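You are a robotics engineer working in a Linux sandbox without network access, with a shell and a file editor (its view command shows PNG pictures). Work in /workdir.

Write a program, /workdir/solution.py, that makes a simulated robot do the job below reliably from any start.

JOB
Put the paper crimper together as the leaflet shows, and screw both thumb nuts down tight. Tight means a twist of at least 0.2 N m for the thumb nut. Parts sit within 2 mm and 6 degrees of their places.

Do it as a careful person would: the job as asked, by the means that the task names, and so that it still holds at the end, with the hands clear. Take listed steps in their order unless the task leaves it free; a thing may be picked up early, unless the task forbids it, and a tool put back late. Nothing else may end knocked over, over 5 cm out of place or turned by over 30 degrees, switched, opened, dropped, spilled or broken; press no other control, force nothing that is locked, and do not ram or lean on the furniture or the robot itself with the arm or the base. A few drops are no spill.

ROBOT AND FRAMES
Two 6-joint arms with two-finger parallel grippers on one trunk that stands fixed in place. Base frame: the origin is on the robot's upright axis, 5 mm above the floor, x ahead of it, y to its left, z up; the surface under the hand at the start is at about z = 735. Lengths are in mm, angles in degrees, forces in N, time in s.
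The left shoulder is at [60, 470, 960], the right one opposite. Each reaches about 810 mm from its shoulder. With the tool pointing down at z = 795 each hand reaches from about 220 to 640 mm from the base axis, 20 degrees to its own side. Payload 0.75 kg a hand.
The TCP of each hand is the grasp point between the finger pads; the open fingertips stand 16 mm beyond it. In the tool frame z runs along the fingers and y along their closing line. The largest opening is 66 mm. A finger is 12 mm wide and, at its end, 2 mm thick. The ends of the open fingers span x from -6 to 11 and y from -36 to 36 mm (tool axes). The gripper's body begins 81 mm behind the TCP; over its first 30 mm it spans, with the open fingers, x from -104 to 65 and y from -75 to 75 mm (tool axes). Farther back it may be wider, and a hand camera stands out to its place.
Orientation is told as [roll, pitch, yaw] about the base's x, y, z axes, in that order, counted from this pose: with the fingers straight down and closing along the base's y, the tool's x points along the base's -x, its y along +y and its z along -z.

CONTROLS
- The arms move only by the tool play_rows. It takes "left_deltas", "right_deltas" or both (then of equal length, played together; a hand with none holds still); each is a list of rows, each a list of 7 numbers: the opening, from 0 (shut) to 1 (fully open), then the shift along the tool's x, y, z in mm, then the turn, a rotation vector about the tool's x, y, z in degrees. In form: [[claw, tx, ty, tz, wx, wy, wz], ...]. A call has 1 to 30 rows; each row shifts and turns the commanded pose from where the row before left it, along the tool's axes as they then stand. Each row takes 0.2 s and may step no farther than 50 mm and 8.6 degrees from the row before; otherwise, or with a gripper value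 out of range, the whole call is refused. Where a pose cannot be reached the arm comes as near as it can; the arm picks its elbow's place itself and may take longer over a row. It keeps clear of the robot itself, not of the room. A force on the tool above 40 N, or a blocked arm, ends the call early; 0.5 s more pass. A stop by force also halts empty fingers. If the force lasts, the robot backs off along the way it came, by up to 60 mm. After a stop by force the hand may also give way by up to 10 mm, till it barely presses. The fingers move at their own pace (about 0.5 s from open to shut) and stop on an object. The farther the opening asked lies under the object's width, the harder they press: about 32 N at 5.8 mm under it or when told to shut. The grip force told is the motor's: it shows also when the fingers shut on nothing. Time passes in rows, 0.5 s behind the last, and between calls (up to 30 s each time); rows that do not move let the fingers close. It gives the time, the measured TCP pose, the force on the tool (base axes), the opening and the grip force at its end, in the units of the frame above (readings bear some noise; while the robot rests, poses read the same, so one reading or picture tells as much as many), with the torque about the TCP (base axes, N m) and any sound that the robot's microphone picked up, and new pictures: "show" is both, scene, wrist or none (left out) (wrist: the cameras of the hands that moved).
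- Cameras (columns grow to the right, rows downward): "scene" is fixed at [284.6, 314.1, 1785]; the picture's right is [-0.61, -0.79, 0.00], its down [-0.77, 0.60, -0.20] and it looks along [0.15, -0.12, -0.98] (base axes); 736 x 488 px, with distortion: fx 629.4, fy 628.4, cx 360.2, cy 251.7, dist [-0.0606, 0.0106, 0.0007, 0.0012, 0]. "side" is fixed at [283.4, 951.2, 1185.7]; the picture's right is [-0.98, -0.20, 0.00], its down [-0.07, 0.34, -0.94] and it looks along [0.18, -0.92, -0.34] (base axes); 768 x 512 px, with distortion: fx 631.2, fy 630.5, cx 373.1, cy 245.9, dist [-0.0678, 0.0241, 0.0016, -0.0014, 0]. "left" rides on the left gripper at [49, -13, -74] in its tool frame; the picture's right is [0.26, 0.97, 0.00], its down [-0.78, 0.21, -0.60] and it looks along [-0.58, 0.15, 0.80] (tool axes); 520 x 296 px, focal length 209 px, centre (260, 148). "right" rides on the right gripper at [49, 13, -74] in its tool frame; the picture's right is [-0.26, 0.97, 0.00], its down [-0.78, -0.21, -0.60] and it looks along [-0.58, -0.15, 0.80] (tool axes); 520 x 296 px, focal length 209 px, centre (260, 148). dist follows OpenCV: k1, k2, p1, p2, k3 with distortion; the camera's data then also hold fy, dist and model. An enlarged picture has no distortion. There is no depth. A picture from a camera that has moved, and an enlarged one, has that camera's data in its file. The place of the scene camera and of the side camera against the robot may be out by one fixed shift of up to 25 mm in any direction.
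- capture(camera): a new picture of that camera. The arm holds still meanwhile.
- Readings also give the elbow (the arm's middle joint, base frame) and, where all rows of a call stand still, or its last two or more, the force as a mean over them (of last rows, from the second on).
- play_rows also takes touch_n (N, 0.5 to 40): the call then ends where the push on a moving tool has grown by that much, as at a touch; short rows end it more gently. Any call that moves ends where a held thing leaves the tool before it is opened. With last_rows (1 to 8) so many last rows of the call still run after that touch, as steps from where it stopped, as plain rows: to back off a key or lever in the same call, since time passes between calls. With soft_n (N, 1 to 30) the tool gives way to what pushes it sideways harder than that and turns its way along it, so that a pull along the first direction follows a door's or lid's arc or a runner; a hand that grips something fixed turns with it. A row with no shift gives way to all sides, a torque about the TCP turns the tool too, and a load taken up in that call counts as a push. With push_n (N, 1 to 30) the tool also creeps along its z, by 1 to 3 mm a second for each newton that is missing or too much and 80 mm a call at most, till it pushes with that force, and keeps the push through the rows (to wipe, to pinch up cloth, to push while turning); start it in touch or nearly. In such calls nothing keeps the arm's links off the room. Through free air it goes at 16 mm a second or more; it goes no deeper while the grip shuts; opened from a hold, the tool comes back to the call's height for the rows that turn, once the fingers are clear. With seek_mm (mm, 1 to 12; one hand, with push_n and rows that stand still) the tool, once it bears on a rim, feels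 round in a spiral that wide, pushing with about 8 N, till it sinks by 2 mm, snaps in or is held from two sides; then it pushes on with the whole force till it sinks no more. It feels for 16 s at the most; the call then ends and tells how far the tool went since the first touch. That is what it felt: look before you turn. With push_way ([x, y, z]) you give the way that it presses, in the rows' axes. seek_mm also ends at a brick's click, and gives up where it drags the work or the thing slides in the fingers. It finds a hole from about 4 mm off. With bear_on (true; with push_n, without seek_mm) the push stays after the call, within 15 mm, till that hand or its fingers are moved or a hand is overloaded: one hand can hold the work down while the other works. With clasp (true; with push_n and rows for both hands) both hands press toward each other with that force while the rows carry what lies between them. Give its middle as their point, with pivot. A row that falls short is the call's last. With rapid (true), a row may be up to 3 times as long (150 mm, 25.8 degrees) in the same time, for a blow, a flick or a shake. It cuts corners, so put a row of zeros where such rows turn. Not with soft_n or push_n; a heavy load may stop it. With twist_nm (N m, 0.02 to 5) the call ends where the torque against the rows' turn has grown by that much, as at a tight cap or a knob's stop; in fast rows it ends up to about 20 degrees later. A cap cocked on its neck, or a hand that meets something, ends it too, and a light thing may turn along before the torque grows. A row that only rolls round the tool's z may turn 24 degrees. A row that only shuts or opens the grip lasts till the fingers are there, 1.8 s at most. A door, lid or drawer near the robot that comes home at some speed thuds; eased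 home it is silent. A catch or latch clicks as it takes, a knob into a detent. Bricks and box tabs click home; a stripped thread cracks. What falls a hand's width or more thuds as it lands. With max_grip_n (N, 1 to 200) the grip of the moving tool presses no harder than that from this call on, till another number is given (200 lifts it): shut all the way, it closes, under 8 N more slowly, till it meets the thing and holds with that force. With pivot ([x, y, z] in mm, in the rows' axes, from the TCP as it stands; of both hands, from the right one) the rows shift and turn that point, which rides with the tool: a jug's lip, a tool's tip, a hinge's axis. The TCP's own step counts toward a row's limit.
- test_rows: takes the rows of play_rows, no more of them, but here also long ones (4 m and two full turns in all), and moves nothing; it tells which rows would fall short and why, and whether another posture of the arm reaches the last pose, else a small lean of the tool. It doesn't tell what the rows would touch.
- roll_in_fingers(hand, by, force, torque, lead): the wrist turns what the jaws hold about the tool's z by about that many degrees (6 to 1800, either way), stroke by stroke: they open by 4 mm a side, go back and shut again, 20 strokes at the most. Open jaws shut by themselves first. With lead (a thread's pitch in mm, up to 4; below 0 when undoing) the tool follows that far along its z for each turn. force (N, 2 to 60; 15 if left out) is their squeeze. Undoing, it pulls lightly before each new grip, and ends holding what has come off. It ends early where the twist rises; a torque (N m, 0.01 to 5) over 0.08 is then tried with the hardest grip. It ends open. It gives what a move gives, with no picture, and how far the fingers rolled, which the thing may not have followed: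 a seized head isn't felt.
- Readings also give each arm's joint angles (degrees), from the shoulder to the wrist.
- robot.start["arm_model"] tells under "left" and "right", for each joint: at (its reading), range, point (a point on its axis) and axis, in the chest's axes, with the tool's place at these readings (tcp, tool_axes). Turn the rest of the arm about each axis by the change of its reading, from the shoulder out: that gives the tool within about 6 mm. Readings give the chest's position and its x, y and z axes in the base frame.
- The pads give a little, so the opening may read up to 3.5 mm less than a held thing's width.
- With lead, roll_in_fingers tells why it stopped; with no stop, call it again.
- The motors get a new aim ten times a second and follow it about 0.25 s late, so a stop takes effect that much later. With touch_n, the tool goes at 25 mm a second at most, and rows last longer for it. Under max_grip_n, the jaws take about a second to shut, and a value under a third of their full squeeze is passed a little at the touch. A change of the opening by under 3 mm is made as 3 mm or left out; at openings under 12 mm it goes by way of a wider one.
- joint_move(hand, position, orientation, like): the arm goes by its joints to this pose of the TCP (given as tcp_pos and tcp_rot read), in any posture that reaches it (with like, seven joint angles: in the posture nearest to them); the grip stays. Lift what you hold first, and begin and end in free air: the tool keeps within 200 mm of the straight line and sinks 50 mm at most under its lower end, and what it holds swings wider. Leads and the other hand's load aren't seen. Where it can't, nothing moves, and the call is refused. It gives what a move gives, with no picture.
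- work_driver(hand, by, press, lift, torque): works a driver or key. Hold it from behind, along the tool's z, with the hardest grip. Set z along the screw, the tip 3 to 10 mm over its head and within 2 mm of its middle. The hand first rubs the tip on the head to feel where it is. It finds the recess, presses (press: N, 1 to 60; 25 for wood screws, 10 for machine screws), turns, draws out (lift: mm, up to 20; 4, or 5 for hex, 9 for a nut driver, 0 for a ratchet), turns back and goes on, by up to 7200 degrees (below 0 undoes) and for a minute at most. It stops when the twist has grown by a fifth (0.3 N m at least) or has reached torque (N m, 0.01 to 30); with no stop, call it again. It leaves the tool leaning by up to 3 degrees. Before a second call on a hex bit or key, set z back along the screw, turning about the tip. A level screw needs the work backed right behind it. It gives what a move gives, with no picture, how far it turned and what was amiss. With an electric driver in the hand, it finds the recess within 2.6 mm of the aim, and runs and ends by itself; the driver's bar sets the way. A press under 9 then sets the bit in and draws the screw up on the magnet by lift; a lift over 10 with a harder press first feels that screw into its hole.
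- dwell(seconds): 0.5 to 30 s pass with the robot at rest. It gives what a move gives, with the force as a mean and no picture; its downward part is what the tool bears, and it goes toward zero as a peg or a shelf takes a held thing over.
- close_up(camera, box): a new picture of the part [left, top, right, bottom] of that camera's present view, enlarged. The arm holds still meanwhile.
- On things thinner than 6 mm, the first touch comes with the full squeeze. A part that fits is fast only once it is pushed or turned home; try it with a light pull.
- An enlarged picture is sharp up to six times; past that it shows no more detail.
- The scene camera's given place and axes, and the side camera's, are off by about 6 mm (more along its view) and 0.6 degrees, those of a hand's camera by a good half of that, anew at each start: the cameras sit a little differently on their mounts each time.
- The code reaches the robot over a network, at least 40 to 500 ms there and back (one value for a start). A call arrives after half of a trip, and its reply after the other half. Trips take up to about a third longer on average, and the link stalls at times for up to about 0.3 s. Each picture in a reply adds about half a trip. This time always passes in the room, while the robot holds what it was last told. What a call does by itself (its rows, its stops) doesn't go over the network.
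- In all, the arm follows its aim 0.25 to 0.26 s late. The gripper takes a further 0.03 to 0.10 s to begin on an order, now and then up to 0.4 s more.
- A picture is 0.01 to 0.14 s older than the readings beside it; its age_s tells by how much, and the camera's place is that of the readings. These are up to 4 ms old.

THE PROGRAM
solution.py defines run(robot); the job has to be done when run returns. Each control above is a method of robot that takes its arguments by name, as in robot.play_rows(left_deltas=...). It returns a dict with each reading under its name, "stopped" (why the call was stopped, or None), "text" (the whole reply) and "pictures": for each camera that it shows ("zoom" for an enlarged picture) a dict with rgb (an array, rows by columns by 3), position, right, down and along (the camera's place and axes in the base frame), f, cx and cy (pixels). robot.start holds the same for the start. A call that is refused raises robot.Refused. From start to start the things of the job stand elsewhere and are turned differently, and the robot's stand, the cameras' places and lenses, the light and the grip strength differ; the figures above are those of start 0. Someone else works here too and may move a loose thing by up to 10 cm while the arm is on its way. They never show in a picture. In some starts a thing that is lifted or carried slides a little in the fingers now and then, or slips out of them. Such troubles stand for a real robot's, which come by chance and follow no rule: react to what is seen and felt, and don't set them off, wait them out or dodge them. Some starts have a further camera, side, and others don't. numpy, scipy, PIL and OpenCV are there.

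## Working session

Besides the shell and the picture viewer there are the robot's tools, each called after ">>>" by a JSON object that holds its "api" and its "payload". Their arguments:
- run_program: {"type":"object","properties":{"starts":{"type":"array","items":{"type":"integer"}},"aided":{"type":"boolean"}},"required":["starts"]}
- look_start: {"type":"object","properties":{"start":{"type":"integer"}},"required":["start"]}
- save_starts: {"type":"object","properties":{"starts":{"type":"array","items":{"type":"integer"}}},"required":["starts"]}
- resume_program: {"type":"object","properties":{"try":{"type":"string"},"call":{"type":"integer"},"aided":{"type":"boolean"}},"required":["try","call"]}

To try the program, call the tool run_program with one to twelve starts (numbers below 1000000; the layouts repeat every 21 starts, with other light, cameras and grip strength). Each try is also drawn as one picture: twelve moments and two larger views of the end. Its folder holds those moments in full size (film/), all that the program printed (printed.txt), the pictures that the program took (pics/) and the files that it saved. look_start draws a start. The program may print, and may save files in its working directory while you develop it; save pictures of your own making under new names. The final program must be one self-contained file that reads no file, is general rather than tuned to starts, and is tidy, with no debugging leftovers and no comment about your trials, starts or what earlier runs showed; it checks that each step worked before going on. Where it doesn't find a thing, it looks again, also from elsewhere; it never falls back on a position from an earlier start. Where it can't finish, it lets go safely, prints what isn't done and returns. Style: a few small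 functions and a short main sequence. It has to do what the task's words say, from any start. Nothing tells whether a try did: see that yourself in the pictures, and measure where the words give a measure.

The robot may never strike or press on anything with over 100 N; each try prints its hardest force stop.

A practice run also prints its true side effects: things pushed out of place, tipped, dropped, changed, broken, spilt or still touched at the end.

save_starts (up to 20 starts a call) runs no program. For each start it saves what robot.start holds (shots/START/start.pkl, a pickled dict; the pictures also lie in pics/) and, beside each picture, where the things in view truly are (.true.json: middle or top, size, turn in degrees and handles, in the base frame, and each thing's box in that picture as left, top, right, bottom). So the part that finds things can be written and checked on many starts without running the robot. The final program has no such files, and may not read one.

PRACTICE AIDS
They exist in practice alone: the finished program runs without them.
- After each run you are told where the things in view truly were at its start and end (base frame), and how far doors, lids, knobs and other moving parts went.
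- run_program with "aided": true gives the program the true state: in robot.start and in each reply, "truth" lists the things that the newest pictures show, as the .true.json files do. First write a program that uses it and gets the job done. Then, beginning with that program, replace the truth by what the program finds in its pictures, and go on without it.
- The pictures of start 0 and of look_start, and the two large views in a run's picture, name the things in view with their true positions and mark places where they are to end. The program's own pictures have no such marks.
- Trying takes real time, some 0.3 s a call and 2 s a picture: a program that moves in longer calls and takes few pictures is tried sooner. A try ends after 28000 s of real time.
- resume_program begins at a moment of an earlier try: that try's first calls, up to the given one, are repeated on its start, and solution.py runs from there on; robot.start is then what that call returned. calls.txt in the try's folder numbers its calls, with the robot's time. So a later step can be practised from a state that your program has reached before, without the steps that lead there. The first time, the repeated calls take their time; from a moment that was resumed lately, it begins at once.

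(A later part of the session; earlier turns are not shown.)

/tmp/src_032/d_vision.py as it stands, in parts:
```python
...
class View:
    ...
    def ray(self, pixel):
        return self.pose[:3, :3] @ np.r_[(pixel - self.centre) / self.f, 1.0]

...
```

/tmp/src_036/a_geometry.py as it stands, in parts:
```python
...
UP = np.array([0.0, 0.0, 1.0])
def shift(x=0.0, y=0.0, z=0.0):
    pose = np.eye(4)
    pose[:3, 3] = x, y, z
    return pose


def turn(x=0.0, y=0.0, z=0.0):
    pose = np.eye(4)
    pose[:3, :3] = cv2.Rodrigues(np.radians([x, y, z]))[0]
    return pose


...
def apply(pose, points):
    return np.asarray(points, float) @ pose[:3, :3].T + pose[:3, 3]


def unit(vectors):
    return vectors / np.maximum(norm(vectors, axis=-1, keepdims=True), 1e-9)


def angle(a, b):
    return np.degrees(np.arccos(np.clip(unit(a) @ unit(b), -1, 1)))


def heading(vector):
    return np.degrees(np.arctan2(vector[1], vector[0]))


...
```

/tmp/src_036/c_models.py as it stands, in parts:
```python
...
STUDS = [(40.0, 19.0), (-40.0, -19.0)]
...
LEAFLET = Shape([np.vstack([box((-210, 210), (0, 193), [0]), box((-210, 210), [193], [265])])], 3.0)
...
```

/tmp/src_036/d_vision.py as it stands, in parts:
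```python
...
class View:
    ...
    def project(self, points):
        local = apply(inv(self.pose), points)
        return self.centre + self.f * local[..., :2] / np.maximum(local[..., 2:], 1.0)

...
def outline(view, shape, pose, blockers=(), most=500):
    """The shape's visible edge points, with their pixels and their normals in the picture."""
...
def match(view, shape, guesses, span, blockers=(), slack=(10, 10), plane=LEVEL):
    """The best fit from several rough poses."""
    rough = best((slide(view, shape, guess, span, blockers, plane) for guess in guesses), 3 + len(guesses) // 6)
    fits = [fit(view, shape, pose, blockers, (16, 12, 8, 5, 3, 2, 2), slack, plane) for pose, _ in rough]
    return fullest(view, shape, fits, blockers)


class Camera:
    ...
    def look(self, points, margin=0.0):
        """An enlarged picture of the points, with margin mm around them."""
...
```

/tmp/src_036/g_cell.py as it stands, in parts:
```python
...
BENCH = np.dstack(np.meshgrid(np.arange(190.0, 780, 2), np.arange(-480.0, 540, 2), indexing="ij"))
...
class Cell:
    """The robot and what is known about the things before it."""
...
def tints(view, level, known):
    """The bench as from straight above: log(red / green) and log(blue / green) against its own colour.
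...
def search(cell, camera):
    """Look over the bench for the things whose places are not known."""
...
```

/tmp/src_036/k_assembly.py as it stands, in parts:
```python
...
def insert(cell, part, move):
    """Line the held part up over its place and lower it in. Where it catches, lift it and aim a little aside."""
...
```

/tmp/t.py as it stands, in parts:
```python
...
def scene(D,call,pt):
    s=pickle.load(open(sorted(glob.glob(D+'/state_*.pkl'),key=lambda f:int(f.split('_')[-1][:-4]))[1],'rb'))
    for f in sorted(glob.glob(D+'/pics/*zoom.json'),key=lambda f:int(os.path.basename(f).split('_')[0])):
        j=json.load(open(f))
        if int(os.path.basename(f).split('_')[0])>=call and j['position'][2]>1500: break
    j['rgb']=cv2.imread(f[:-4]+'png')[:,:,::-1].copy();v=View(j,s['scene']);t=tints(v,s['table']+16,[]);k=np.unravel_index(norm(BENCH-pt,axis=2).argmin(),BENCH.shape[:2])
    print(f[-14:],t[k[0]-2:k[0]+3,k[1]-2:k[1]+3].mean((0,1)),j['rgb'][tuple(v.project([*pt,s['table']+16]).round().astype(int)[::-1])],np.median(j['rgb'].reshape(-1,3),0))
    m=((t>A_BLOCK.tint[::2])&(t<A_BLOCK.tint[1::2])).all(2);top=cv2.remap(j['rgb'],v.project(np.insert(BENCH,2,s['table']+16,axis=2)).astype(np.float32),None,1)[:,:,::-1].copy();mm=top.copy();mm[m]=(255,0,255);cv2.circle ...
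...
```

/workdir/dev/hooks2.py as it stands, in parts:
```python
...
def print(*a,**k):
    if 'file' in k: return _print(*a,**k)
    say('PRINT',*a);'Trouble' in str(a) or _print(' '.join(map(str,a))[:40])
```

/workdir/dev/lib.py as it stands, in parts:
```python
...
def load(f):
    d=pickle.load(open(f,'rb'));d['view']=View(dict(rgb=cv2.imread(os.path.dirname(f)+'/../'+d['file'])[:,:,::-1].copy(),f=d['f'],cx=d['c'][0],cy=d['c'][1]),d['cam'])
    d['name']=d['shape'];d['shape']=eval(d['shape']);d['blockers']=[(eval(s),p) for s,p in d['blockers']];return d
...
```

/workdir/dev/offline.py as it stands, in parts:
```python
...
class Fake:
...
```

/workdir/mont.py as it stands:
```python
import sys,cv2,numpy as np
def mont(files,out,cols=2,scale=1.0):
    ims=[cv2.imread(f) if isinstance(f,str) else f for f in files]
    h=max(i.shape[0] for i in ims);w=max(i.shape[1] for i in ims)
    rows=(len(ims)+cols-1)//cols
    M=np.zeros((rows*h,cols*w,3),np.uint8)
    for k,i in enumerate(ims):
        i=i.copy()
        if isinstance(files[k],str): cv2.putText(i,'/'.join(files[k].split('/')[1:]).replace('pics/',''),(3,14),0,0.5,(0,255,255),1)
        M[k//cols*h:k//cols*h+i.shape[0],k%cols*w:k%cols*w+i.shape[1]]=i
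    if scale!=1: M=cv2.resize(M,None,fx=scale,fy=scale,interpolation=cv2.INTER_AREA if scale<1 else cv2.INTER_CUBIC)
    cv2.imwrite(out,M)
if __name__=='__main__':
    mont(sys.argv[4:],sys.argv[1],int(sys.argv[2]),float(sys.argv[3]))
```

View /workdir/v/a.png

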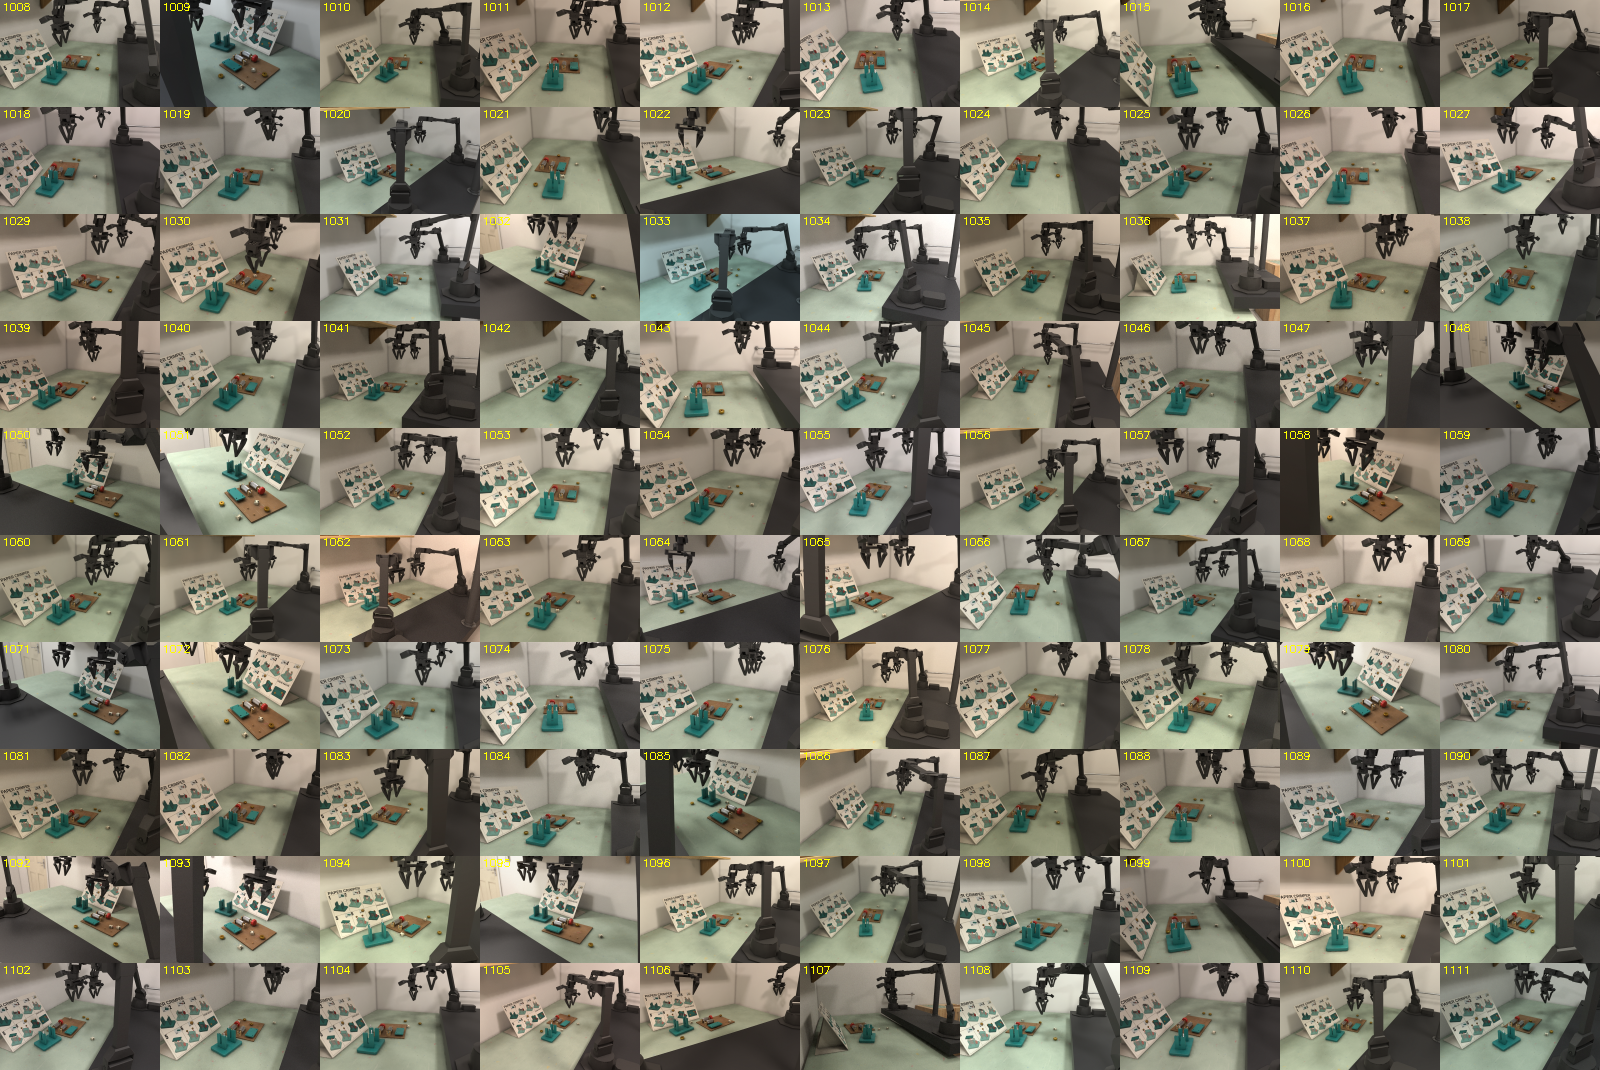

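View /workdir/shots/1045/pics/000_side.png

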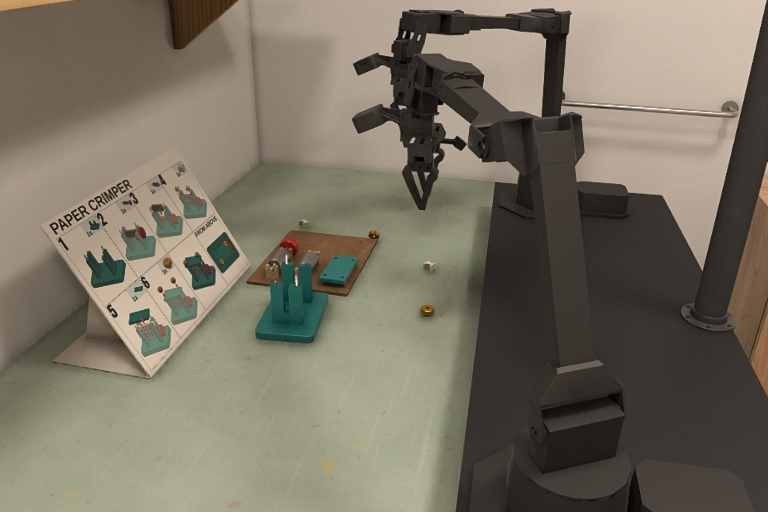

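```bash
cd /workdir/dev && nproc && cat ../src/b_shapes.py | grep -v '^\s*$' && cat > leaf.py <<'E'
import os
os.environ['OMP_NUM_THREADS']='1';os.environ['OPENBLAS_NUM_THREADS']='1'
from offline import *
cv2.setNumThreads(1)
from multiprocessing import Pool
def one(n):
    c=Cell(Fake(n));view=c.scene.look(np.insert(BENCH[::20,::20],2,735,axis=2),300)
    old=match(view,LEAFLET,[shift(678,y,735)@turn(z=yaw) for y,yaw in product((0,160,320),range(-108,-70,3))],90,slack=(10,1))
    t=time.time()
    G=[shift(x,y,735)@turn(z=yaw) for x,y,yaw in product((540,700),range(-480,500,160),range(-150,-29,3))]
    new=match(view,LEAFLET,G,90,slack=(10,1))
    f=lambda r:f"{r[0][:3,3].round()} {heading(r[0][:,0]):.0f} {r[1]:.2f} n{len(outline(view,LEAFLET,r[0],(),np.inf)[0])}"
    return n,norm((old[0]-new[0])[:2,3]),f(old),f(new),time.time()-t,new[1]
if __name__=='__main__':
    S=sorted(map(int,os.listdir('../shots')))
    R=Pool(int(sys.argv[1])).map(one,S)
    for r in R:
        if r[1]>12: print(r[0],round(r[1]),r[2],'|',r[3])
    print(len(R),np.mean([r[4] for r in R]),np.sort([r[5] for r in R])[:20])
E
time timeout 560 python leaf.py $(nproc)
```

```text
2
# ---------------------------------------------------------------- shapes
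def box(xs, ys, zs):
    return np.array(list(product(xs, ys, zs)), float)
def ring(radius, z, x=0.0, y=0.0, sides=32):
    around = np.arange(sides) * 2 * np.pi / sides
    return np.c_[x + radius * np.cos(around), y + radius * np.sin(around), np.full(sides, z)]
def lathe(profile, x=0.0, y=0.0):
    """A round body about z, from (radius, z) pairs."""
    return np.vstack([ring(radius, z, x, y) for radius, z in profile])
def spindle(profile):
    """A round body about x, from (radius, x) pairs."""
    return lathe(profile)[:, [2, 0, 1]]
class Shape:
    """A union of convex bodies, with sample points on its edges (up to a top) and on the rims of its holes."""
    def __init__(self, bodies, spacing, rims=(), top=np.inf, rough=0.12, shiny=False):
        self.rough, self.shiny = rough, shiny
        hulls = [ConvexHull(body) for body in bodies]
        self.bodies = [hull.points[hull.vertices] for hull in hulls]
        self.planes = [np.unique(hull.equations.round(5), axis=0) for hull in hulls]
        self.corners = np.vstack(self.bodies)
        edges = [edge for hull in hulls for edge in self.hull_edges(hull)]
        edges += [(a, b, face, face) for rim, face in rims for a, b in zip(rim, np.roll(rim, 1, 0))]
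        samples, carry = [], spacing / 2
        for a, b, one, other in edges:
            length = norm(b - a)
            samples += [(a + (b - a) * s / length, (b - a) / length, one, other)
                        for s in np.arange(carry, length, spacing)]
            carry = (carry - length) % spacing
        points, tangents, one, other = np.array(samples, float).transpose(1, 0, 2)
        bend = (one * other).sum(1)
        beside = [self.depth(points + 0.2 * unit(a - b) + 0.02 * b) > 0 for a, b in ((one, other), (other, one))]
        flush = [self.depth(points + 0.2 * a - 0.02 * b) > 0 for a, b in ((one, other), (other, one))]
        covered = self.depth(points + 0.1 * (one + other)) > 0
        real = ~(beside[0] & beside[1]) & (covered | ~(flush[0] | flush[1])) & (points[:, 2] < top)
        self.points, self.tangents = points[real], tangents[real]
        self.faces = np.stack([one, other])[:, real]
        self.sharp = ((bend < 0.8) | (bend > 0.99999))[real]
        probes = np.vstack([self.corners, points])
        self.probes = probes[np.unique((probes / (6 * spacing)).round(), axis=0, return_index=True)[1]]
        self.bounds = self.corners.min(0), self.corners.max(0)
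    @staticmethod
    def hull_edges(hull):
        for face, (corners, neighbours) in enumerate(zip(hull.simplices, hull.neighbors)):
            for k, other in enumerate(neighbours):
                normals = hull.equations[[face, other], :3]
                if face < other and normals[0] @ normals[1] < 0.9999:
                    yield *hull.points[np.delete(corners, k)], *normals
    def depth(self, points):
        """How deep points lie inside; outside, about minus their distance."""
        return np.max([-(points @ p[:, :3].T + p[:, 3]).max(-1) for p in self.planes], axis=0)
    def hides(self, points, eye):
        """Whether the shape stands between each of the points and the eye."""
        hidden = np.zeros(len(points), bool)
        for planes in self.planes:
            near, far = points @ planes[:, :3].T + planes[:, 3], planes[:, :3] @ eye + planes[:, 3]
            cut = near / (near - far + 1e-12)
            enter = np.where(near > far, cut, 0).max(1, initial=0)
            hidden |= enter < np.where(near < far, cut, 1).min(1, initial=1)
        return hidden
    def edges_seen(self, eye):
        """Points and tangents of the edges that show from the eye."""
        front = ((eye - self.points) * self.faces).sum(-1) > 0
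        index = np.flatnonzero((front[0] != front[1]) | (front[0] & self.sharp))
        outward = (self.faces[:, index] * np.where(front[:, index], 1, -0.5)[..., None]).sum(0)
        index = index[~self.hides(self.points[index] + 0.1 * outward, eye)]
        return self.points[index], self.tangents[index]
def gap(these, those, far=15.0):
    """About the least distance between two lists of (shape, pose), or far."""
    least = far
    for pair in product(these, those):
        for (shape, pose), (other, other_pose) in (pair, pair[::-1]):
            probes = apply(inv(pose) @ other_pose, other.probes)
            near = ((probes > shape.bounds[0] - least) & (probes < shape.bounds[1] + least)).all(1)
            if near.any():
                least = min(least, -shape.depth(probes[near]).max())
    return least
def lowest(shape, pose):
    return apply(pose, shape.corners)[:, 2].min()
def standing(shape, pose, level):
    return shift(z=level - lowest(shape, pose)) @ pose
real	9m20.012s
user	0m0.910s
sys	0m0.075s
```

```bash
cd /workdir/dev && pkill -f leaf.py; timeout 300 python - <<'E'
from leaf import *
for n in (163,1045,214,0): print(one(n),flush=True)
E
```

```text
(163, np.float64(56.46462258391621), '[586. 409. 733.] -72 0.21 n464', '[533. 388. 736.] -47 0.83 n456', 7.943555116653442, np.float64(0.8280811111741848))
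(1045, np.float64(0.31451921030180235), '[702.  55. 738.] -92 0.59 n500', '[701.  55. 738.] -92 0.59 n500', 7.20934534072876, np.float64(0.5942126485879599))
(214, np.float64(1.822319380481221), '[713. 203. 731.] -90 0.49 n424', '[711. 202. 733.] -90 0.49 n424', 9.324387311935425, np.float64(0.4906675096474593))
(0, np.float64(0.23667061449912236), '[690. 292. 734.] -98 0.68 n375', '[691. 292. 734.] -98 0.68 n375', 8.661190032958984, np.float64(0.6819230854926555))
```

```bash
cd /workdir/dev && python - <<'E'
s=open('leaf.py').read()
s=s[:s.index("if __name__")]+'''if __name__=='__main__':
    for n in sorted(map(int,os.listdir('../shots'))): print(*one(n),flush=True)
'''
open('leaf.py','w').write(s)
E
(nohup python leaf.py > /tmp/leaf.txt 2>&1 &) ; cd /workdir; cat runs/036_start147/printed.txt; cat runs/036_start156/printed.txt; ls runs/036_start147/pics | wc -l; tail -5 runs/036_start147/calls.txt; cat src/e_arm.py | grep -v '^\s*$'
```

```text
A thumb nut is down, with 0.38 N m at the wrist.
Trouble: the thumb nut is not where it was expected
Trouble: the thumb nut is tight, but not down on the plate
Trouble: the thumb nut is tight, but not down on the plate
Trouble: the thumb nut is tight, but not down on the plate
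Trouble: the thumb nut is tight, but not down on the plate
A thumb nut is down, with 0.38 N m at the wrist.
The crimper is assembled and both thumb nuts are tight.
Trouble: the left arm stopped: stopped in row 6 (left hand): the held thing left the tool; the commanded pose is now the measured one
Trouble: the upper roller is not where it was expected
Trouble: no hand can take the bearing block
Trouble: the thumb nut is not where it was expected
A thumb nut is down, with 0.35 N m at the wrist.
A thumb nut is down, with 0.34 N m at the wrist.
The crimper is assembled and both thumb nuts are tight.
594
1116 1931.3 s play_rows
1117 1934.4 s joint_move
1118 1934.7 s close_up
1119 1936.0 s close_up
1120 1936.9 s close_up
# ---------------------------------------------------------------- the arms
UPPER_ARM, FOREARM, HAND = np.array([59.6, 0.0, 300.0]), 300.0, 199.7
JOINT_RANGE = np.array([(-170, 170), (-60, 68), (32, 165), (-120, 120), (11, 120), (-165, 165)])
class Arm:
    """One arm. Its poses are true ones: the measured errors of its joints are taken out of the readings."""
    def __init__(self, robot, name):
        model = robot.start["arm_model"][name]
        self.robot, self.name, self.side = robot, name, model["axis"][0][2]
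        self.shoulder = np.add(robot.start["chest position"], model["point"][1])
        self.errors, self.trim, self.claw = np.zeros(8), np.zeros(6), 1.0
        self.note(robot.start)
        self.command = self.joints
        self.camera = Camera(robot, name, self)
        self.load, self.hold = None, None
    def note(self, reply):
        pose = shift(*reply[self.name + "_tcp_pos"])
        pose[:3, :3] = Rotation.from_euler("xyz", reply[self.name + "_tcp_rot"], degrees=True).as_matrix()
        self.joints = self.solve(pose @ DOWN)
        self.opening = reply[self.name + "_width"]
        self.twist = reply[self.name + "_wrist_torque"] @ pose[:3, 2]
        return reply
    def chain(self, q):
        return (shift(*self.shoulder) @ turn(z=q[0]) @ turn(y=q[1]) @ shift(*UPPER_ARM) @ turn(y=q[2])
                @ shift(z=FOREARM) @ turn(z=q[3]) @ turn(y=q[4]) @ turn(z=q[5]) @ shift(z=HAND))
    def wrist(self, pose):
        """Where the wrist is, from the shoulder."""
        return pose[:3, 3] - HAND * pose[:3, 2] - self.shoulder
    def beyond(self, point, radius):
        """How far a point lies outside a circle round the shoulder, seen from above."""
        return max(norm((point - self.shoulder)[:2]) - radius, 0)
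    def solve(self, pose):
        wrist = self.wrist(pose)
        upper, reach, crook = norm(UPPER_ARM), norm(wrist), angle(UPPER_ARM, UP)
        bend, lift = np.degrees(np.arccos(np.clip(
            [(reach ** 2 - upper ** 2 - FOREARM ** 2) / (2 * upper * FOREARM),
             (reach ** 2 + upper ** 2 - FOREARM ** 2) / (2 * upper * reach)], -1, 1)))
        q = [heading(wrist), angle(wrist, UP) - lift - crook, bend + crook]
        rest = (turn(z=q[0]) @ turn(y=q[1] + q[2]))[:3, :3].T @ pose[:3, :3]
        return np.array(q + [heading(rest[:, 2]), angle(rest[:, 2], UP), heading(rest[2] * (-1, 1, 0))])
    def pose_at(self, q):
        return self.chain(q + self.errors[:6]) @ turn(*self.errors[6:])
    def joints_for(self, pose):
        return self.solve(pose @ turn(*-self.errors[6:])) - self.errors[:6]
    @property
    def tool(self):
        return self.pose_at(self.joints)
    def reaches(self, *poses):
        """Whether the arm gets from pose to pose within its joints' ranges."""
        last = None
        for pose in poses:
            if norm(self.wrist(pose)) > norm(UPPER_ARM) + FOREARM:
                return False
            q = self.joints_for(pose)
            if (q != np.clip(q, *JOINT_RANGE.T)).any() or last is not None and abs(q - last).max() > 70:
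                return False
            last = q
        return True
    def lag(self, q, sense):
        """How far weight and friction leave the joints from their command as they turn one way, or stand."""
        out = norm(self.wrist(self.chain(q))[:2])
        sag = np.array([0.02, 0.0038 * out - 0.4, 0.45, 0.03, 0.05, 0.0])
        return sag + self.trim - sense * np.array([0.13, 0.0013 * out + 0.5, 0.5, 0.16, 0.25, 0.15])
    def call(self, control, command, **arguments):
        """Work a control that is to leave the joints with a command. A stop leaves them where they are."""
        try:
            reply = self.note(control(**arguments))
        except self.robot.Refused as refusal:
            raise Trouble(f"the {self.name} arm cannot make a move: {refusal}") from refusal
        if reply["stopped"] or "out of reach" in reply["text"]:
            self.command = self.joints
            raise Trouble(f"the {self.name} arm stopped: {reply['stopped'] or 'out of reach'}")
        self.command = command
    def play(self, commands):
        """Step the command through joint angles."""
        for first in range(0, len(commands), 30):
            batch = commands[first:first + 30]
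            poses = [self.chain(q) for q in [self.command] + batch]
            rows = [[self.claw, *to_step(inv(a) @ b).round(6).tolist()] for a, b in zip(poses, poses[1:])]
            self.call(self.robot.play_rows, batch[-1], **{self.name + "_deltas": rows})
    def line(self, *goals, pace=14.0):
        """Move straight from pose to pose, by about pace mm a row."""
        poses = []
        for start, goal in zip((self.tool, *goals), goals):
            step = to_step(inv(start) @ goal)
            shares = np.linspace(0, np.pi / 2, int(max(norm(step[:3]) / pace, norm(step[3:]) / 4)) + 4)[1:]
            poses += [between(start, goal, share) for share in np.sin(shares)]
        self.follow(poses)
    def follow(self, poses):
        """Go through poses, one a row, each joint led by its lag."""
        path = [self.joints] + [self.joints_for(pose) for pose in poses]
        senses = np.clip(np.diff(path, axis=0) / 0.02, -1, 1)
        commands = [q - self.lag(q, sense) for q, sense in zip(path, [0.7 * senses[0], *senses])]
        self.play(commands + commands[-1:])
    def come_again(self, goal):
        """Small steps stick in the joints, so back off and come down afresh, learning from the miss."""
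        self.line(shift(z=6) @ goal, goal)
        self.trim = np.clip(self.trim + 0.4 * (self.joints - self.joints_for(goal)), -1, 1)
    def jump(self, goal):
        """Go through free air by the joints; this also sets the command afresh."""
        q = self.joints_for(goal)
        pose, self.trim = self.chain(q) @ DOWN, np.zeros(6)
        self.call(self.robot.joint_move, q, hand=self.name, position=pose[:3, 3].tolist(),
                  orientation=Rotation.from_matrix(pose[:3, :3]).as_euler("xyz", degrees=True).tolist(),
                  like=np.insert(q * (self.side, 1, 1, self.side, 1, self.side), 2, 0).tolist())
    def grip(self, opening):
        """Move the fingers, with the arm pressing on nothing."""
        self.claw = float(np.clip(opening / FULL_OPENING, 0, 1))
        self.play([self.joints - self.lag(self.joints, 0)] * 5)
```

```bash
cd /workdir && python - <<'E'
import re,glob,cv2,numpy as np
L=[l.split() for l in open('runs/036_start147/calls.txt') if l[0].isdigit()]
seq=[(int(l[0]),l[3]) for l in L]
# pairs of close_ups following play_rows near the end
out=[]
for i in range(2,len(seq)-1):
    if seq[i][0]>560 and seq[i][1]=='close_up' and seq[i-1][1]=='close_up' and seq[i-2][1]=='play_rows' and seq[i+1][1]!='close_up': out.append(seq[i][0])
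print(out)
ims=[]
for n in out[-9:]:
    f=glob.glob(f'runs/036_start147/pics/{n:03d}_zoom.png')
    if f:
        im=cv2.resize(cv2.imread(f[0]),(480,273));cv2.putText(im,str(n),(3,14),0,.5,(0,255,255));ims.append(im)
while len(ims)%3: ims.append(0*ims[0])
cv2.imwrite('v/a.png',np.vstack([np.hstack(ims[i:i+3]) for i in range(0,len(ims),3)]))
E
ls runs/036_start147/pics | tail -3
```

```text
[617, 676, 884, 893, 939, 948, 1007, 1016, 1067, 1076, 1115]
975_zoom.png
988_zoom.json
988_zoom.png
```

View /workdir/v/a.png

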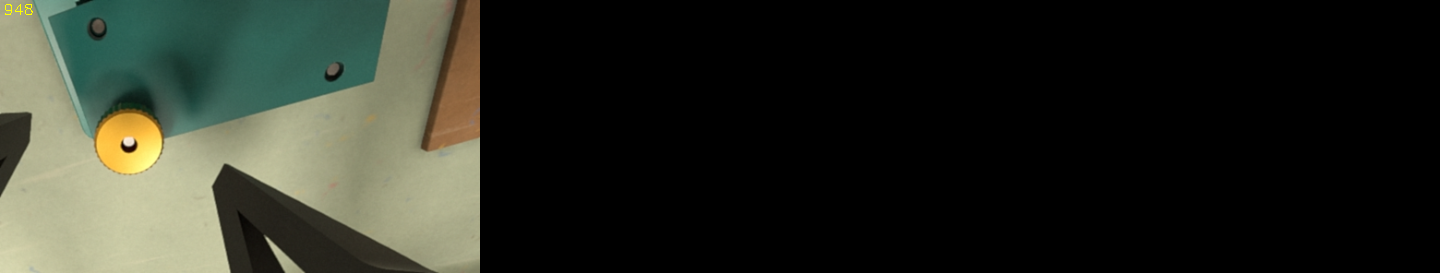

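```bash
cd /workdir && ls runs/036_start147; cat runs/036_start147/pics/948_zoom.json | head -c 600; echo; ls runs/036_start147/pics | grep png | tail -22 | tr '\n' ' '; python mont.py v/a.png 3 0.6 runs/036_start147/pics/{883,884,892,893,947,948}_zoom.png; cat /tmp/leaf.txt | wc -l
```

```text
calls.txt
film
film.png
pics
printed.txt
solution.py
{"position": [576.6, 331.6, 964.9], "right": [-0.3554, -0.9344, -0.0211], "down": [-0.7692, 0.2796, 0.5746], "along": [-0.531, 0.2204, -0.8182], "f": 312.5, "cx": 131.5, "cy": 221.1, "age_s": 0.041}
874_zoom.png 876_zoom.png 897_zoom.png 899_zoom.png 902_zoom.png 921_zoom.png 923_zoom.png 933_zoom.png 948_zoom.png 949_zoom.png 953_zoom.png 954_zoom.png 955_zoom.png 958_zoom.png 959_zoom.png 962_zoom.png 964_zoom.png 966_zoom.png 968_zoom.png 973_zoom.png 975_zoom.png 988_zoom.png 1[ WARN:0@0.008] global loadsave.cpp:275 findDecoder imread_('runs/036_start147/pics/883_zoom.png'): can't open/read file: check file path/integrity
[ WARN:0@0.008] global loadsave.cpp:275 findDecoder imread_('runs/036_start147/pics/884_zoom.png'): can't open/read file: check file path/integrity
[ WARN:0@0.008] global loadsave.cpp:275 findDecoder imread_('runs/036_start147/pics/892_zoom.png'): can't open/read file: check file path/integrity
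[ WARN:0@0.008] global loadsave.cpp:275 findDecoder imread_('runs/036_start147/pics/893_zoom.png'): can't open/read file: check file path/integrity
[ WARN:0@0.008] global loadsave.cpp:275 findDecoder imread_('runs/036_start147/pics/947_zoom.png'): can't open/read file: check file path/integrity
Traceback (most recent call last):
  File "/workdir/mont.py", line 14, in <module>
    mont(sys.argv[4:],sys.argv[1],int(sys.argv[2]),float(sys.argv[3]))
    ~~~~^^^^^^^^^^^^^^^^^^^^^^^^^^^^^^^^^^^^^^^^^^^^^^^^^^^^^^^^^^^^^^
  File "/workdir/mont.py", line 4, in mont
    h=max(i.shape[0] for i in ims);w=max(i.shape[1] for i in ims)
  File "/workdir/mont.py", line 4, in <genexpr>
    h=max(i.shape[0] for i in ims);w=max(i.shape[1] for i in ims)
          ^^^^^^^
AttributeError: 'NoneType' object has no attribute 'shape'
```

View /workdir/v/a.png

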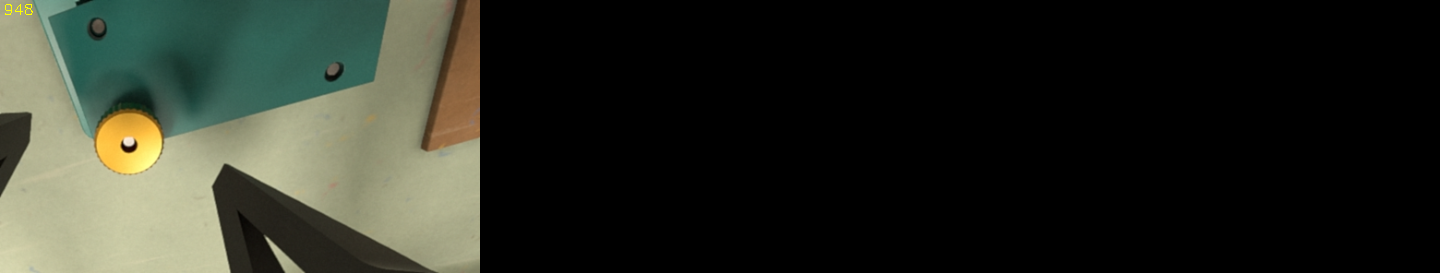

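```bash
cd /workdir && cat dev/hooks.py dev/hooks2.py | cut -c1-260; grep -B4 "A thumb nut is down" runs/034_start123/log.txt | cut -c1-200
```

```text
# dev-only instrumentation, appended to the built program
import os,pickle,time as _time,sys
np.set_printoptions(precision=1,suppress=True,linewidth=170)
os.makedirs('dbg',exist_ok=True);_N=[0];_CALLS=[0];_TRUTH={};_LOG=open('log.txt','w')
def say(*a): print(f'[{_CALLS[0]}]',*a,file=_LOG,flush=True)
_NAMES={id(v):k for k,v in list(globals().items()) if isinstance(v,Shape)};_NAMES.update({id(v):f'FINGERS[{k}]' for k,v in FINGERS.items()})
def _dump(view,shape,guesses,span,blockers,slack,pose,score):
    _N[0]+=1;name=f'dbg/{_N[0]:03d}_{_NAMES.get(id(shape),"x")}'
    if not hasattr(view,'file'): view.file=name+'.jpg';cv2.imwrite(view.file,view.rgb[:,:,::-1],[1,95])
    pickle.dump(dict(file=view.file,f=view.f,c=view.centre+.5,cam=view.pose,shape=_NAMES.get(id(shape)),guesses=guesses,span=span,slack=slack,blockers=[(_NAMES.get(id(s)),p) for s,p in blockers],pose=pose,score=score,call=_CALLS[0],truth=_TRUTH.get("now"),by=s
_match=match
def match(view,shape,guesses,span,blockers=(),slack=(10,10),plane=LEVEL):
    r=_match(view,shape,guesses,span,blockers,slack,plane);_dump(view,shape,guesses,span,blockers,(slack,plane),*r);return r
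class _Spy:
    def __init__(s,r): s._r=r;s.start=r.start;s.Refused=r.Refused;s._t(r.start)
    def _t(s,rep):
        if rep.get('truth'): _TRUTH['now']=rep['truth']
        if 'left_tcp_pos' in rep: _TRUTH['reply']=rep
    def __getattr__(s,n):
        def f(**k):
            rep=getattr(s._r,n)(**k);_CALLS[0]+=1;s._t(rep)
            if rep.get('stopped') or n=='roll_in_fingers' or 'sound' in rep['text'] or 'out of reach' in rep['text']: say(n,'STOP',rep.get('stopped'),'|',' / '.join(l for l in rep['text'].split('\n') if not l.startswith(('left_','right_','chest','time')))[:500
            return rep
        return f
def desc(p): return f'{p[:3,3]} yaw {heading(p[:,0]):.1f} tilt {angle(p[:3,2],UP):.1f}'
def versus(thing,pose=None):
    pose=thing.pose if pose is None else pose
    if pose is None: return f'{thing.kind.name}: MISSING'
    c=apply(pose,np.mean(thing.kind.shape.bounds,axis=0));T=[t for t in _TRUTH.get('now',[]) if t['name'].endswith(thing.kind.name)]
    if not T: return f'{thing.kind.name}: {desc(pose)}'
    t=min(T,key=lambda t:norm(c-t['centre']));return f"{thing.kind.name}: {desc(pose)} err {c-t['centre']} true yaw {t['yaw']} tilt {t['tilt']}"
_search=search
def search(cell,camera):
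    t=_time.process_time();miss=[x for x in cell.things if x.pose is None];_search(cell,camera);say('search',camera.name,f'{_time.process_time()-t:.1f}s')
    for x in miss: say('  ',versus(x))
_cal=calibrate_scene
def calibrate_scene(cell,k):
    m=cell.scene.mount;_cal(cell,k);say('cal L',cell.left.errors,'R',cell.right.errors,'table',round(cell.table,1),'scene',to_step(inv(m)@cell.scene.mount))
exec(open('/workdir/dev/hooks2.py').read())
_run=run
def run(robot):
    try: _run(_Spy(robot))
    except BaseException:
        import traceback;say(traceback.format_exc()[-900:]);print('CRASH',repr(sys.exc_info()[1]))
    finally: say('cpu',round(_time.process_time(),1))
_CELL=[]
_sight=sight
def sight(cell,arm,thing,guesses,span,*a,**k):
    _CELL[:]=[cell]
    try: p=_sight(cell,arm,thing,guesses,span,*a,**k)
    except Trouble: say('  sight FAILED',thing.kind.name,'dbg',_N[0],f'{_LAST[0]:.2f}');raise
    by=sys._getframe(1).f_code.co_name;extra=''
    if thing is cell.frame and arm.load: extra=f'HELD in frame {to_step(inv(p)@arm.tool@arm.hold)} F {np.array(_TRUTH["reply"][arm.name+"_contact_force"])}'
    elif thing is arm.load and norm((p-cell.frame.pose)[:2,3])<70: extra=f'HELD in frame {desc(inv(cell.frame.pose)@p)}'
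    elif thing is not cell.frame and norm((p-cell.frame.pose)[:2,3])<60 and arm.load is None: extra=f'in frame {desc(inv(cell.frame.pose)@p)}'
    say(f'  {by} {thing.kind.name.split()[-1]} d{_N[0]} {_LAST[0]:.2f} moved {to_step(inv(guesses[0])@p)}',extra);return p
_LAST=[0];_match2=match
def match(*a,**k):
    r=_match2(*a,**k);_LAST[:]=[max(r[1],_LAST[0]) if _LAST[-1] is a[0] else r[1],a[0]];return r
def _wrap(name,note=lambda *a:''):
    f=globals()[name]
    def g(*a,**k):
        say(name.upper(),note(*a),'t',_TRUTH['reply']['time']);return f(*a,**k)
    globals()[name]=g
_wrap('pick',lambda c,p,m:f'{versus(p)} | {m.arm.name} lean {angle(-(p.pose@inv(m.grip.hold))[:3,2],UP):.0f} w {m.grip.width:.0f} cost {m.cost:.0f} final {m.final}')
_wrap('insert',lambda c,p,m:f'open {m.arm.opening} slip {to_step(inv(m.grip.hold)@m.arm.hold)}');_wrap('set_down',lambda c,p,m:desc(m.target))
_wrap('drag',lambda c,t,m:f'{t.kind.name} {m[:2,3]}');_wrap('recover')
_KINDS={k:v for k,v in globals().items() if isinstance(v,Kind)}
def checkpoint(cell):
    idx=lambda t:None if t is None else cell.things.index(t)
    pickle.dump(dict(table=cell.table,scene=cell.scene.mount,plain={c.name:c.plain for c in (cell.scene,cell.left.camera,cell.right.camera)},start={k:cell.robot.start[k] for k in('arm_model','chest position')},things=[([k for k,v in _KINDS.items() if v is t.ki
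      arms=[(a.errors,a.trim,a.claw,a.command,a.camera.mount,idx(a.load),a.hold) for a in cell.arms],reply={k:v for k,v in _TRUTH['reply'].items() if k!='pictures'}),open(f'state_{_CALLS[0]}.pkl','wb'))
def restore(robot,f):
    s=pickle.load(open(f,'rb'));robot.start={**s['reply'],**robot.start,**s['start'],'pictures':s['plain']};_TRUTH['reply']=robot.start;c=Cell(robot);c.table=s['table'];c.scene.mount=s['scene'];_CALLS[0]=int(f.split('_')[-1][:-4])
    c.things=[Thing(_KINDS[k],p,q) for k,p,q in s['things']];c.leaflet,c.frame,c.board=c.things[:3]
    for k,p in s['homes'].items(): c.things[k].slid_from=(p,)
    for a,v in zip(c.arms,s['arms']): a.errors,a.trim,a.claw,a.command,a.camera.mount,k,a.hold=v;a.load=None if k is None else c.things[k]
    return c
_persist=persist
def persist(c,step,*d):
    checkpoint(c);say('STEP',step.__name__,getattr(d[0],'name','') if d else '','t',_TRUTH['reply']['time']);return _persist(c,step,*d)
_TW=[];_swivel=swivel;_stroke=stroke
def swivel(arm,s,a,b):
    _swivel(arm,s,a,b)
    if b>a: _TW.append(int(round(100*arm.twist)));_TRUTH['grip']=_TRUTH['reply']['left_grasp_force']
def stroke(arm,step,*a):
    _TW.clear()
    try: return _stroke(arm,step,*a)
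    finally: say('STROKE',step,*_TW,'grip',_TRUTH.get('grip'))
_print=print
def print(*a,**k):
    if 'file' in k: return _print(*a,**k)
    say('PRINT',*a);'Trouble' in str(a) or _print(' '.join(map(str,a))[:40])
[669]   grip_nut nut d229 0.87 moved [ 0.1 -0.  -0.1  0.2  0.1 -0.5] in frame [ 41.   19.6 114.4] yaw 135.2 tilt 0.7
[680] STROKE 3 34 30 17 12 14 27 43 54 grip 32.9
[684]   sight_frame frame d230 0.83 moved [-0.   2.   0.1  1.   0.1  0.1] 
[685]   screw_down nut d231 0.87 moved [ 0.1 -0.1  0.3 -0.1 -0.2  0.2] in frame [ 40.9  19.6 114.3] yaw 135.2 tilt 0.1
[685] PRINT A thumb nut is down, with 0.41 N m at the wrist.
--
[938]   grip_nut nut d275 0.84 moved [ 0.1  0.1  0.2  0.  -0.   0.5] in frame [-40.1 -18.5 114.7] yaw 176.3 tilt 0.4
[947] STROKE 3 27 7 20 32 37 46 grip 32.7
[951]   sight_frame frame d276 0.83 moved [-0.3  1.5  0.9  0.6 -0.1 -0.2] 
[952]   screw_down nut d277 0.85 moved [-0.1 -0.1  0.2 -0.1 -0.1 -1.1] in frame [-39.5 -18.6 114.2] yaw 175.4 tilt 0.2
[952] PRINT A thumb nut is down, with 0.38 N m at the wrist.
```

```bash
cd /workdir/dev && cat > down.py <<'E'
from lib import *
import re
R=[]
for D in sorted(glob.glob('/workdir/runs/'+sys.argv[1])):
    if not os.path.exists(D+'/log.txt'): continue
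    L=open(D+'/log.txt').read().split('\n')
    for i,l in enumerate(L):
        if 'screw_down nut' in l and 'sight_frame' in L[i-1]:
            a,b=(pickle.load(open(glob.glob(f"{D}/dbg/{int(re.search(r' d([0-9]+) ',x)[1]):03d}_*.pkl")[0],'rb')) for x in (L[i-1],l))
            n=(inv(a['pose'])@b['pose'])[:3,3];e=(inv(a['pose'])@b['cam'])[:3,3];seat=np.r_[STUDS[int(n[0]<0)],114];ray=unit(n-e)
            off=n-seat;t=-(off[:2]@ray[:2])/(ray[:2]@ray[:2]);R.append((int(n[0]<0),*off,(off+t*ray)[2],angle(-ray,UP),a['score'],angle(a['pose'][:3,2],UP)))
R=np.array(R)
for k in (0,1):
    r=R[R[:,0]==k];print(len(r),'mean',r.mean(0)[1:],'sd',r.std(0)[1:],'\n max',r.max(0)[1:],'min',r.min(0)[1:])
E
python down.py '03[1-5]*'; awk '$2>12' /tmp/leaf.txt; wc -l /tmp/leaf.txt
```

```text
27 mean [ 0.41  0.5   0.71 -0.8  24.3   0.78  0.42] sd [0.4  0.35 0.48 1.03 1.11 0.05 0.26] 
 max [ 1.1   0.99  1.76  1.86 27.45  0.87  1.22] min [-0.39 -0.29 -0.48 -2.41 22.61  0.69  0.09]
25 mean [ 0.53  0.41  0.91 -0.45 24.05  0.85  0.59] sd [0.45 0.42 0.51 1.15 1.2  0.06 0.45] 
 max [ 1.65  1.14  2.89  3.12 26.98  0.91  1.75] min [-0.17 -0.8   0.21 -1.97 22.36  0.71  0.12]
1 124.1875575507306 [667. -18. 735.] -93 0.48 n386 [ 610. -129.  736.] -93 0.55 n414 9.406148672103882 0.5458113664921814
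2 /tmp/leaf.txt
```

```bash
cd /workdir/dev && pkill -f leaf.py; cat > leaf.py <<'E'
from offline import *
R={}
for n in sorted(map(int,os.listdir('../shots'))):
    c=Cell(Fake(n));view=c.scene.look(np.insert(BENCH[::20,::20],2,735,axis=2),300)
    G=[shift(678,y,735)@turn(z=yaw) for y,yaw in product((0,160,320),range(-108,-70,3))] if n!=163 else [shift(533,388,735)@turn(z=-47)]
    p,s=match(view,LEAFLET,G,90,slack=(10,1));t=tints(view,735,[])
    L=apply(inv(p),np.insert(BENCH,2,735,axis=2));m=(abs(L[...,0])<200)&(L[...,1]>4)&(L[...,1]<16)&(norm(t,axis=2)>0)
    R[n]=(p,s,np.percentile(t[m],(20,50,80),axis=0))
pickle.dump(R,open('/tmp/leaf.pkl','wb'))
for k in range(21):
    P=np.array([[*R[n][0][:2,3],heading(R[n][0][:,0])] for n in R if n%21==k])
    if len(P): print(k,np.median(P,0).round(),[(n,R[n][0][:2,3].round(),round(R[n][1],2)) for n in R if n%21==k and norm(R[n][0][:2,3]-np.median(P,0)[:2])>45])
T=np.array([R[n][2] for n in R]);print(np.percentile(T[:,1],(0,2,10,50,90,100),axis=0).T,np.percentile(T[:,0],(2,10),axis=0).T,np.percentile(T[:,2],(90,98),axis=0).T);print(np.sort([R[n][1] for n in R])[:15])
E
time timeout 570 python leaf.py
```

```text
0 [690. 248. -97.] []
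1 [691. -17. -93.] []
2 [703. 234. -91.] []
3 [651. 325. -89.] [(1011, array([628.,  86.]), np.float64(0.35)), (1032, array([678.,  21.]), np.float64(0.43))]
4 [717. 182. -90.] [(4, array([684., 132.]), np.float64(0.48))]
5 [670. 219. -90.] []
6 [661. 246. -94.] [(1077, array([637.,  39.]), np.float64(0.55))]
7 [687. 179. -85.] [(1057, array([625., 186.]), np.float64(0.58))]
8 [709. 120. -93.] []
9 [700. 288. -84.] []
10 [677. 227. -87.] []
11 [655. 170. -87.] []
12 [699. 196. -88.] []
13 [747. 175. -93.] [(1042, array([684., -29.]), np.float64(0.54))]
14 [681. 164. -80.] [(203, array([638., 149.]), np.float64(0.59))]
15 [696. 124. -86.] []
16 [697. 135. -92.] [(163, array([533., 388.]), np.float64(0.84)), (1045, array([702.,  55.]), np.float64(0.59)), (1066, array([686.,  25.]), np.float64(0.82)), (1108, array([709.,  61.]), np.float64(0.63))]
17 [696. 206. -87.] []
18 [699. 161. -85.] []
19 [684. 319. -89.] []
[[-0.01 -0.01 -0.01  0.1   0.1   0.18]
 [-0.13 -0.02 -0.01  0.    0.    0.04]] [[-0.03 -0.02]
 [-0.03 -0.02]] [[0.1  0.11]
 [0.04 0.06]]
[0.32 0.35 0.39 0.41 0.42 0.42 0.42 0.43 0.44 0.45 0.45 0.46 0.46 0.46 0.46]
real	1m35.897s
user	1m39.709s
sys	0m4.302s
```

```bash
cd /workdir/dev && cat ed.py && python - <<'E'
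from offline import *
BENCH=np.dstack(np.meshgrid(np.arange(190.0, 840, 2), np.arange(-600.0, 600, 2), indexing="ij"))
tints.__globals__['BENCH']=BENCH
ims=[]
for n in (163,1,1011,1032,1077,1057,1042,203,1051,1033,1036,1107):
    c=Cell(Fake(n));view=c.scene.look(np.insert(BENCH[::20,::20],2,735,axis=2),300)
    t=tints(view,745,[]);m=((t>(0.03,-0.05))&(t<(0.3,0.3))).all(2)
    im=cv2.remap(view.rgb,view.project(np.insert(BENCH,2,745,axis=2)).astype(np.float32),None,1)[:,:,::-1].copy();im[m]=(255,0,255)
    im=cv2.resize(im[::-1,::-1],None,fx=.75,fy=.75,interpolation=cv2.INTER_AREA);cv2.putText(im,str(n),(3,14),0,.5,(0,255,255));ims.append(im)
mont(ims,'/workdir/v/a.png',3)
E
```

```text
import re
def sub(f,a,b):
    p='/workdir/'+f;s=open(p).read();assert s.count(a)==1,(f,s.count(a),a[:60]);open(p,'w').write(s.replace(a,b))
def put(f,code):
    """replace the def/class blocks of the same names (top level or methods)"""
    p='/workdir/'+f;s=open(p).read();code=code.strip('\n');ind=re.match(' *',code).group()
    for blk in re.split(r'\n+(?=%s(?:def|class) )'%ind,code):
        name=re.match(r' *(def|class) (\w+)',blk).group(2)
        m=re.search(r'^%s(def|class) %s\b.*\n(?:(?:%s .*)?\n)*'%(ind,name,ind),s+'\n',re.M)
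        if m: old=m.group().rstrip('\n');s=s.replace(old,blk.rstrip('\n'));last=blk.rstrip('\n')
        else: s=s.replace(last,last+('\n\n' if ind else '\n\n\n')+blk.rstrip('\n')) if 'last' in dir() else s.rstrip('\n')+('\n\n' if ind else '\n\n\n')+blk.rstrip('\n')+'\n';last=blk.rstrip('\n')
    open(p,'w').write(s)
def drop(f,name,ind=''):
    p='/workdir/'+f;s=open(p).read();m=re.search(r'^%s(def|class) %s\b.*\n(?:(?:%s .*)?\n)*'%(ind,name,ind),s,re.M);open(p,'w').write(s.replace(m.group(),''))
```

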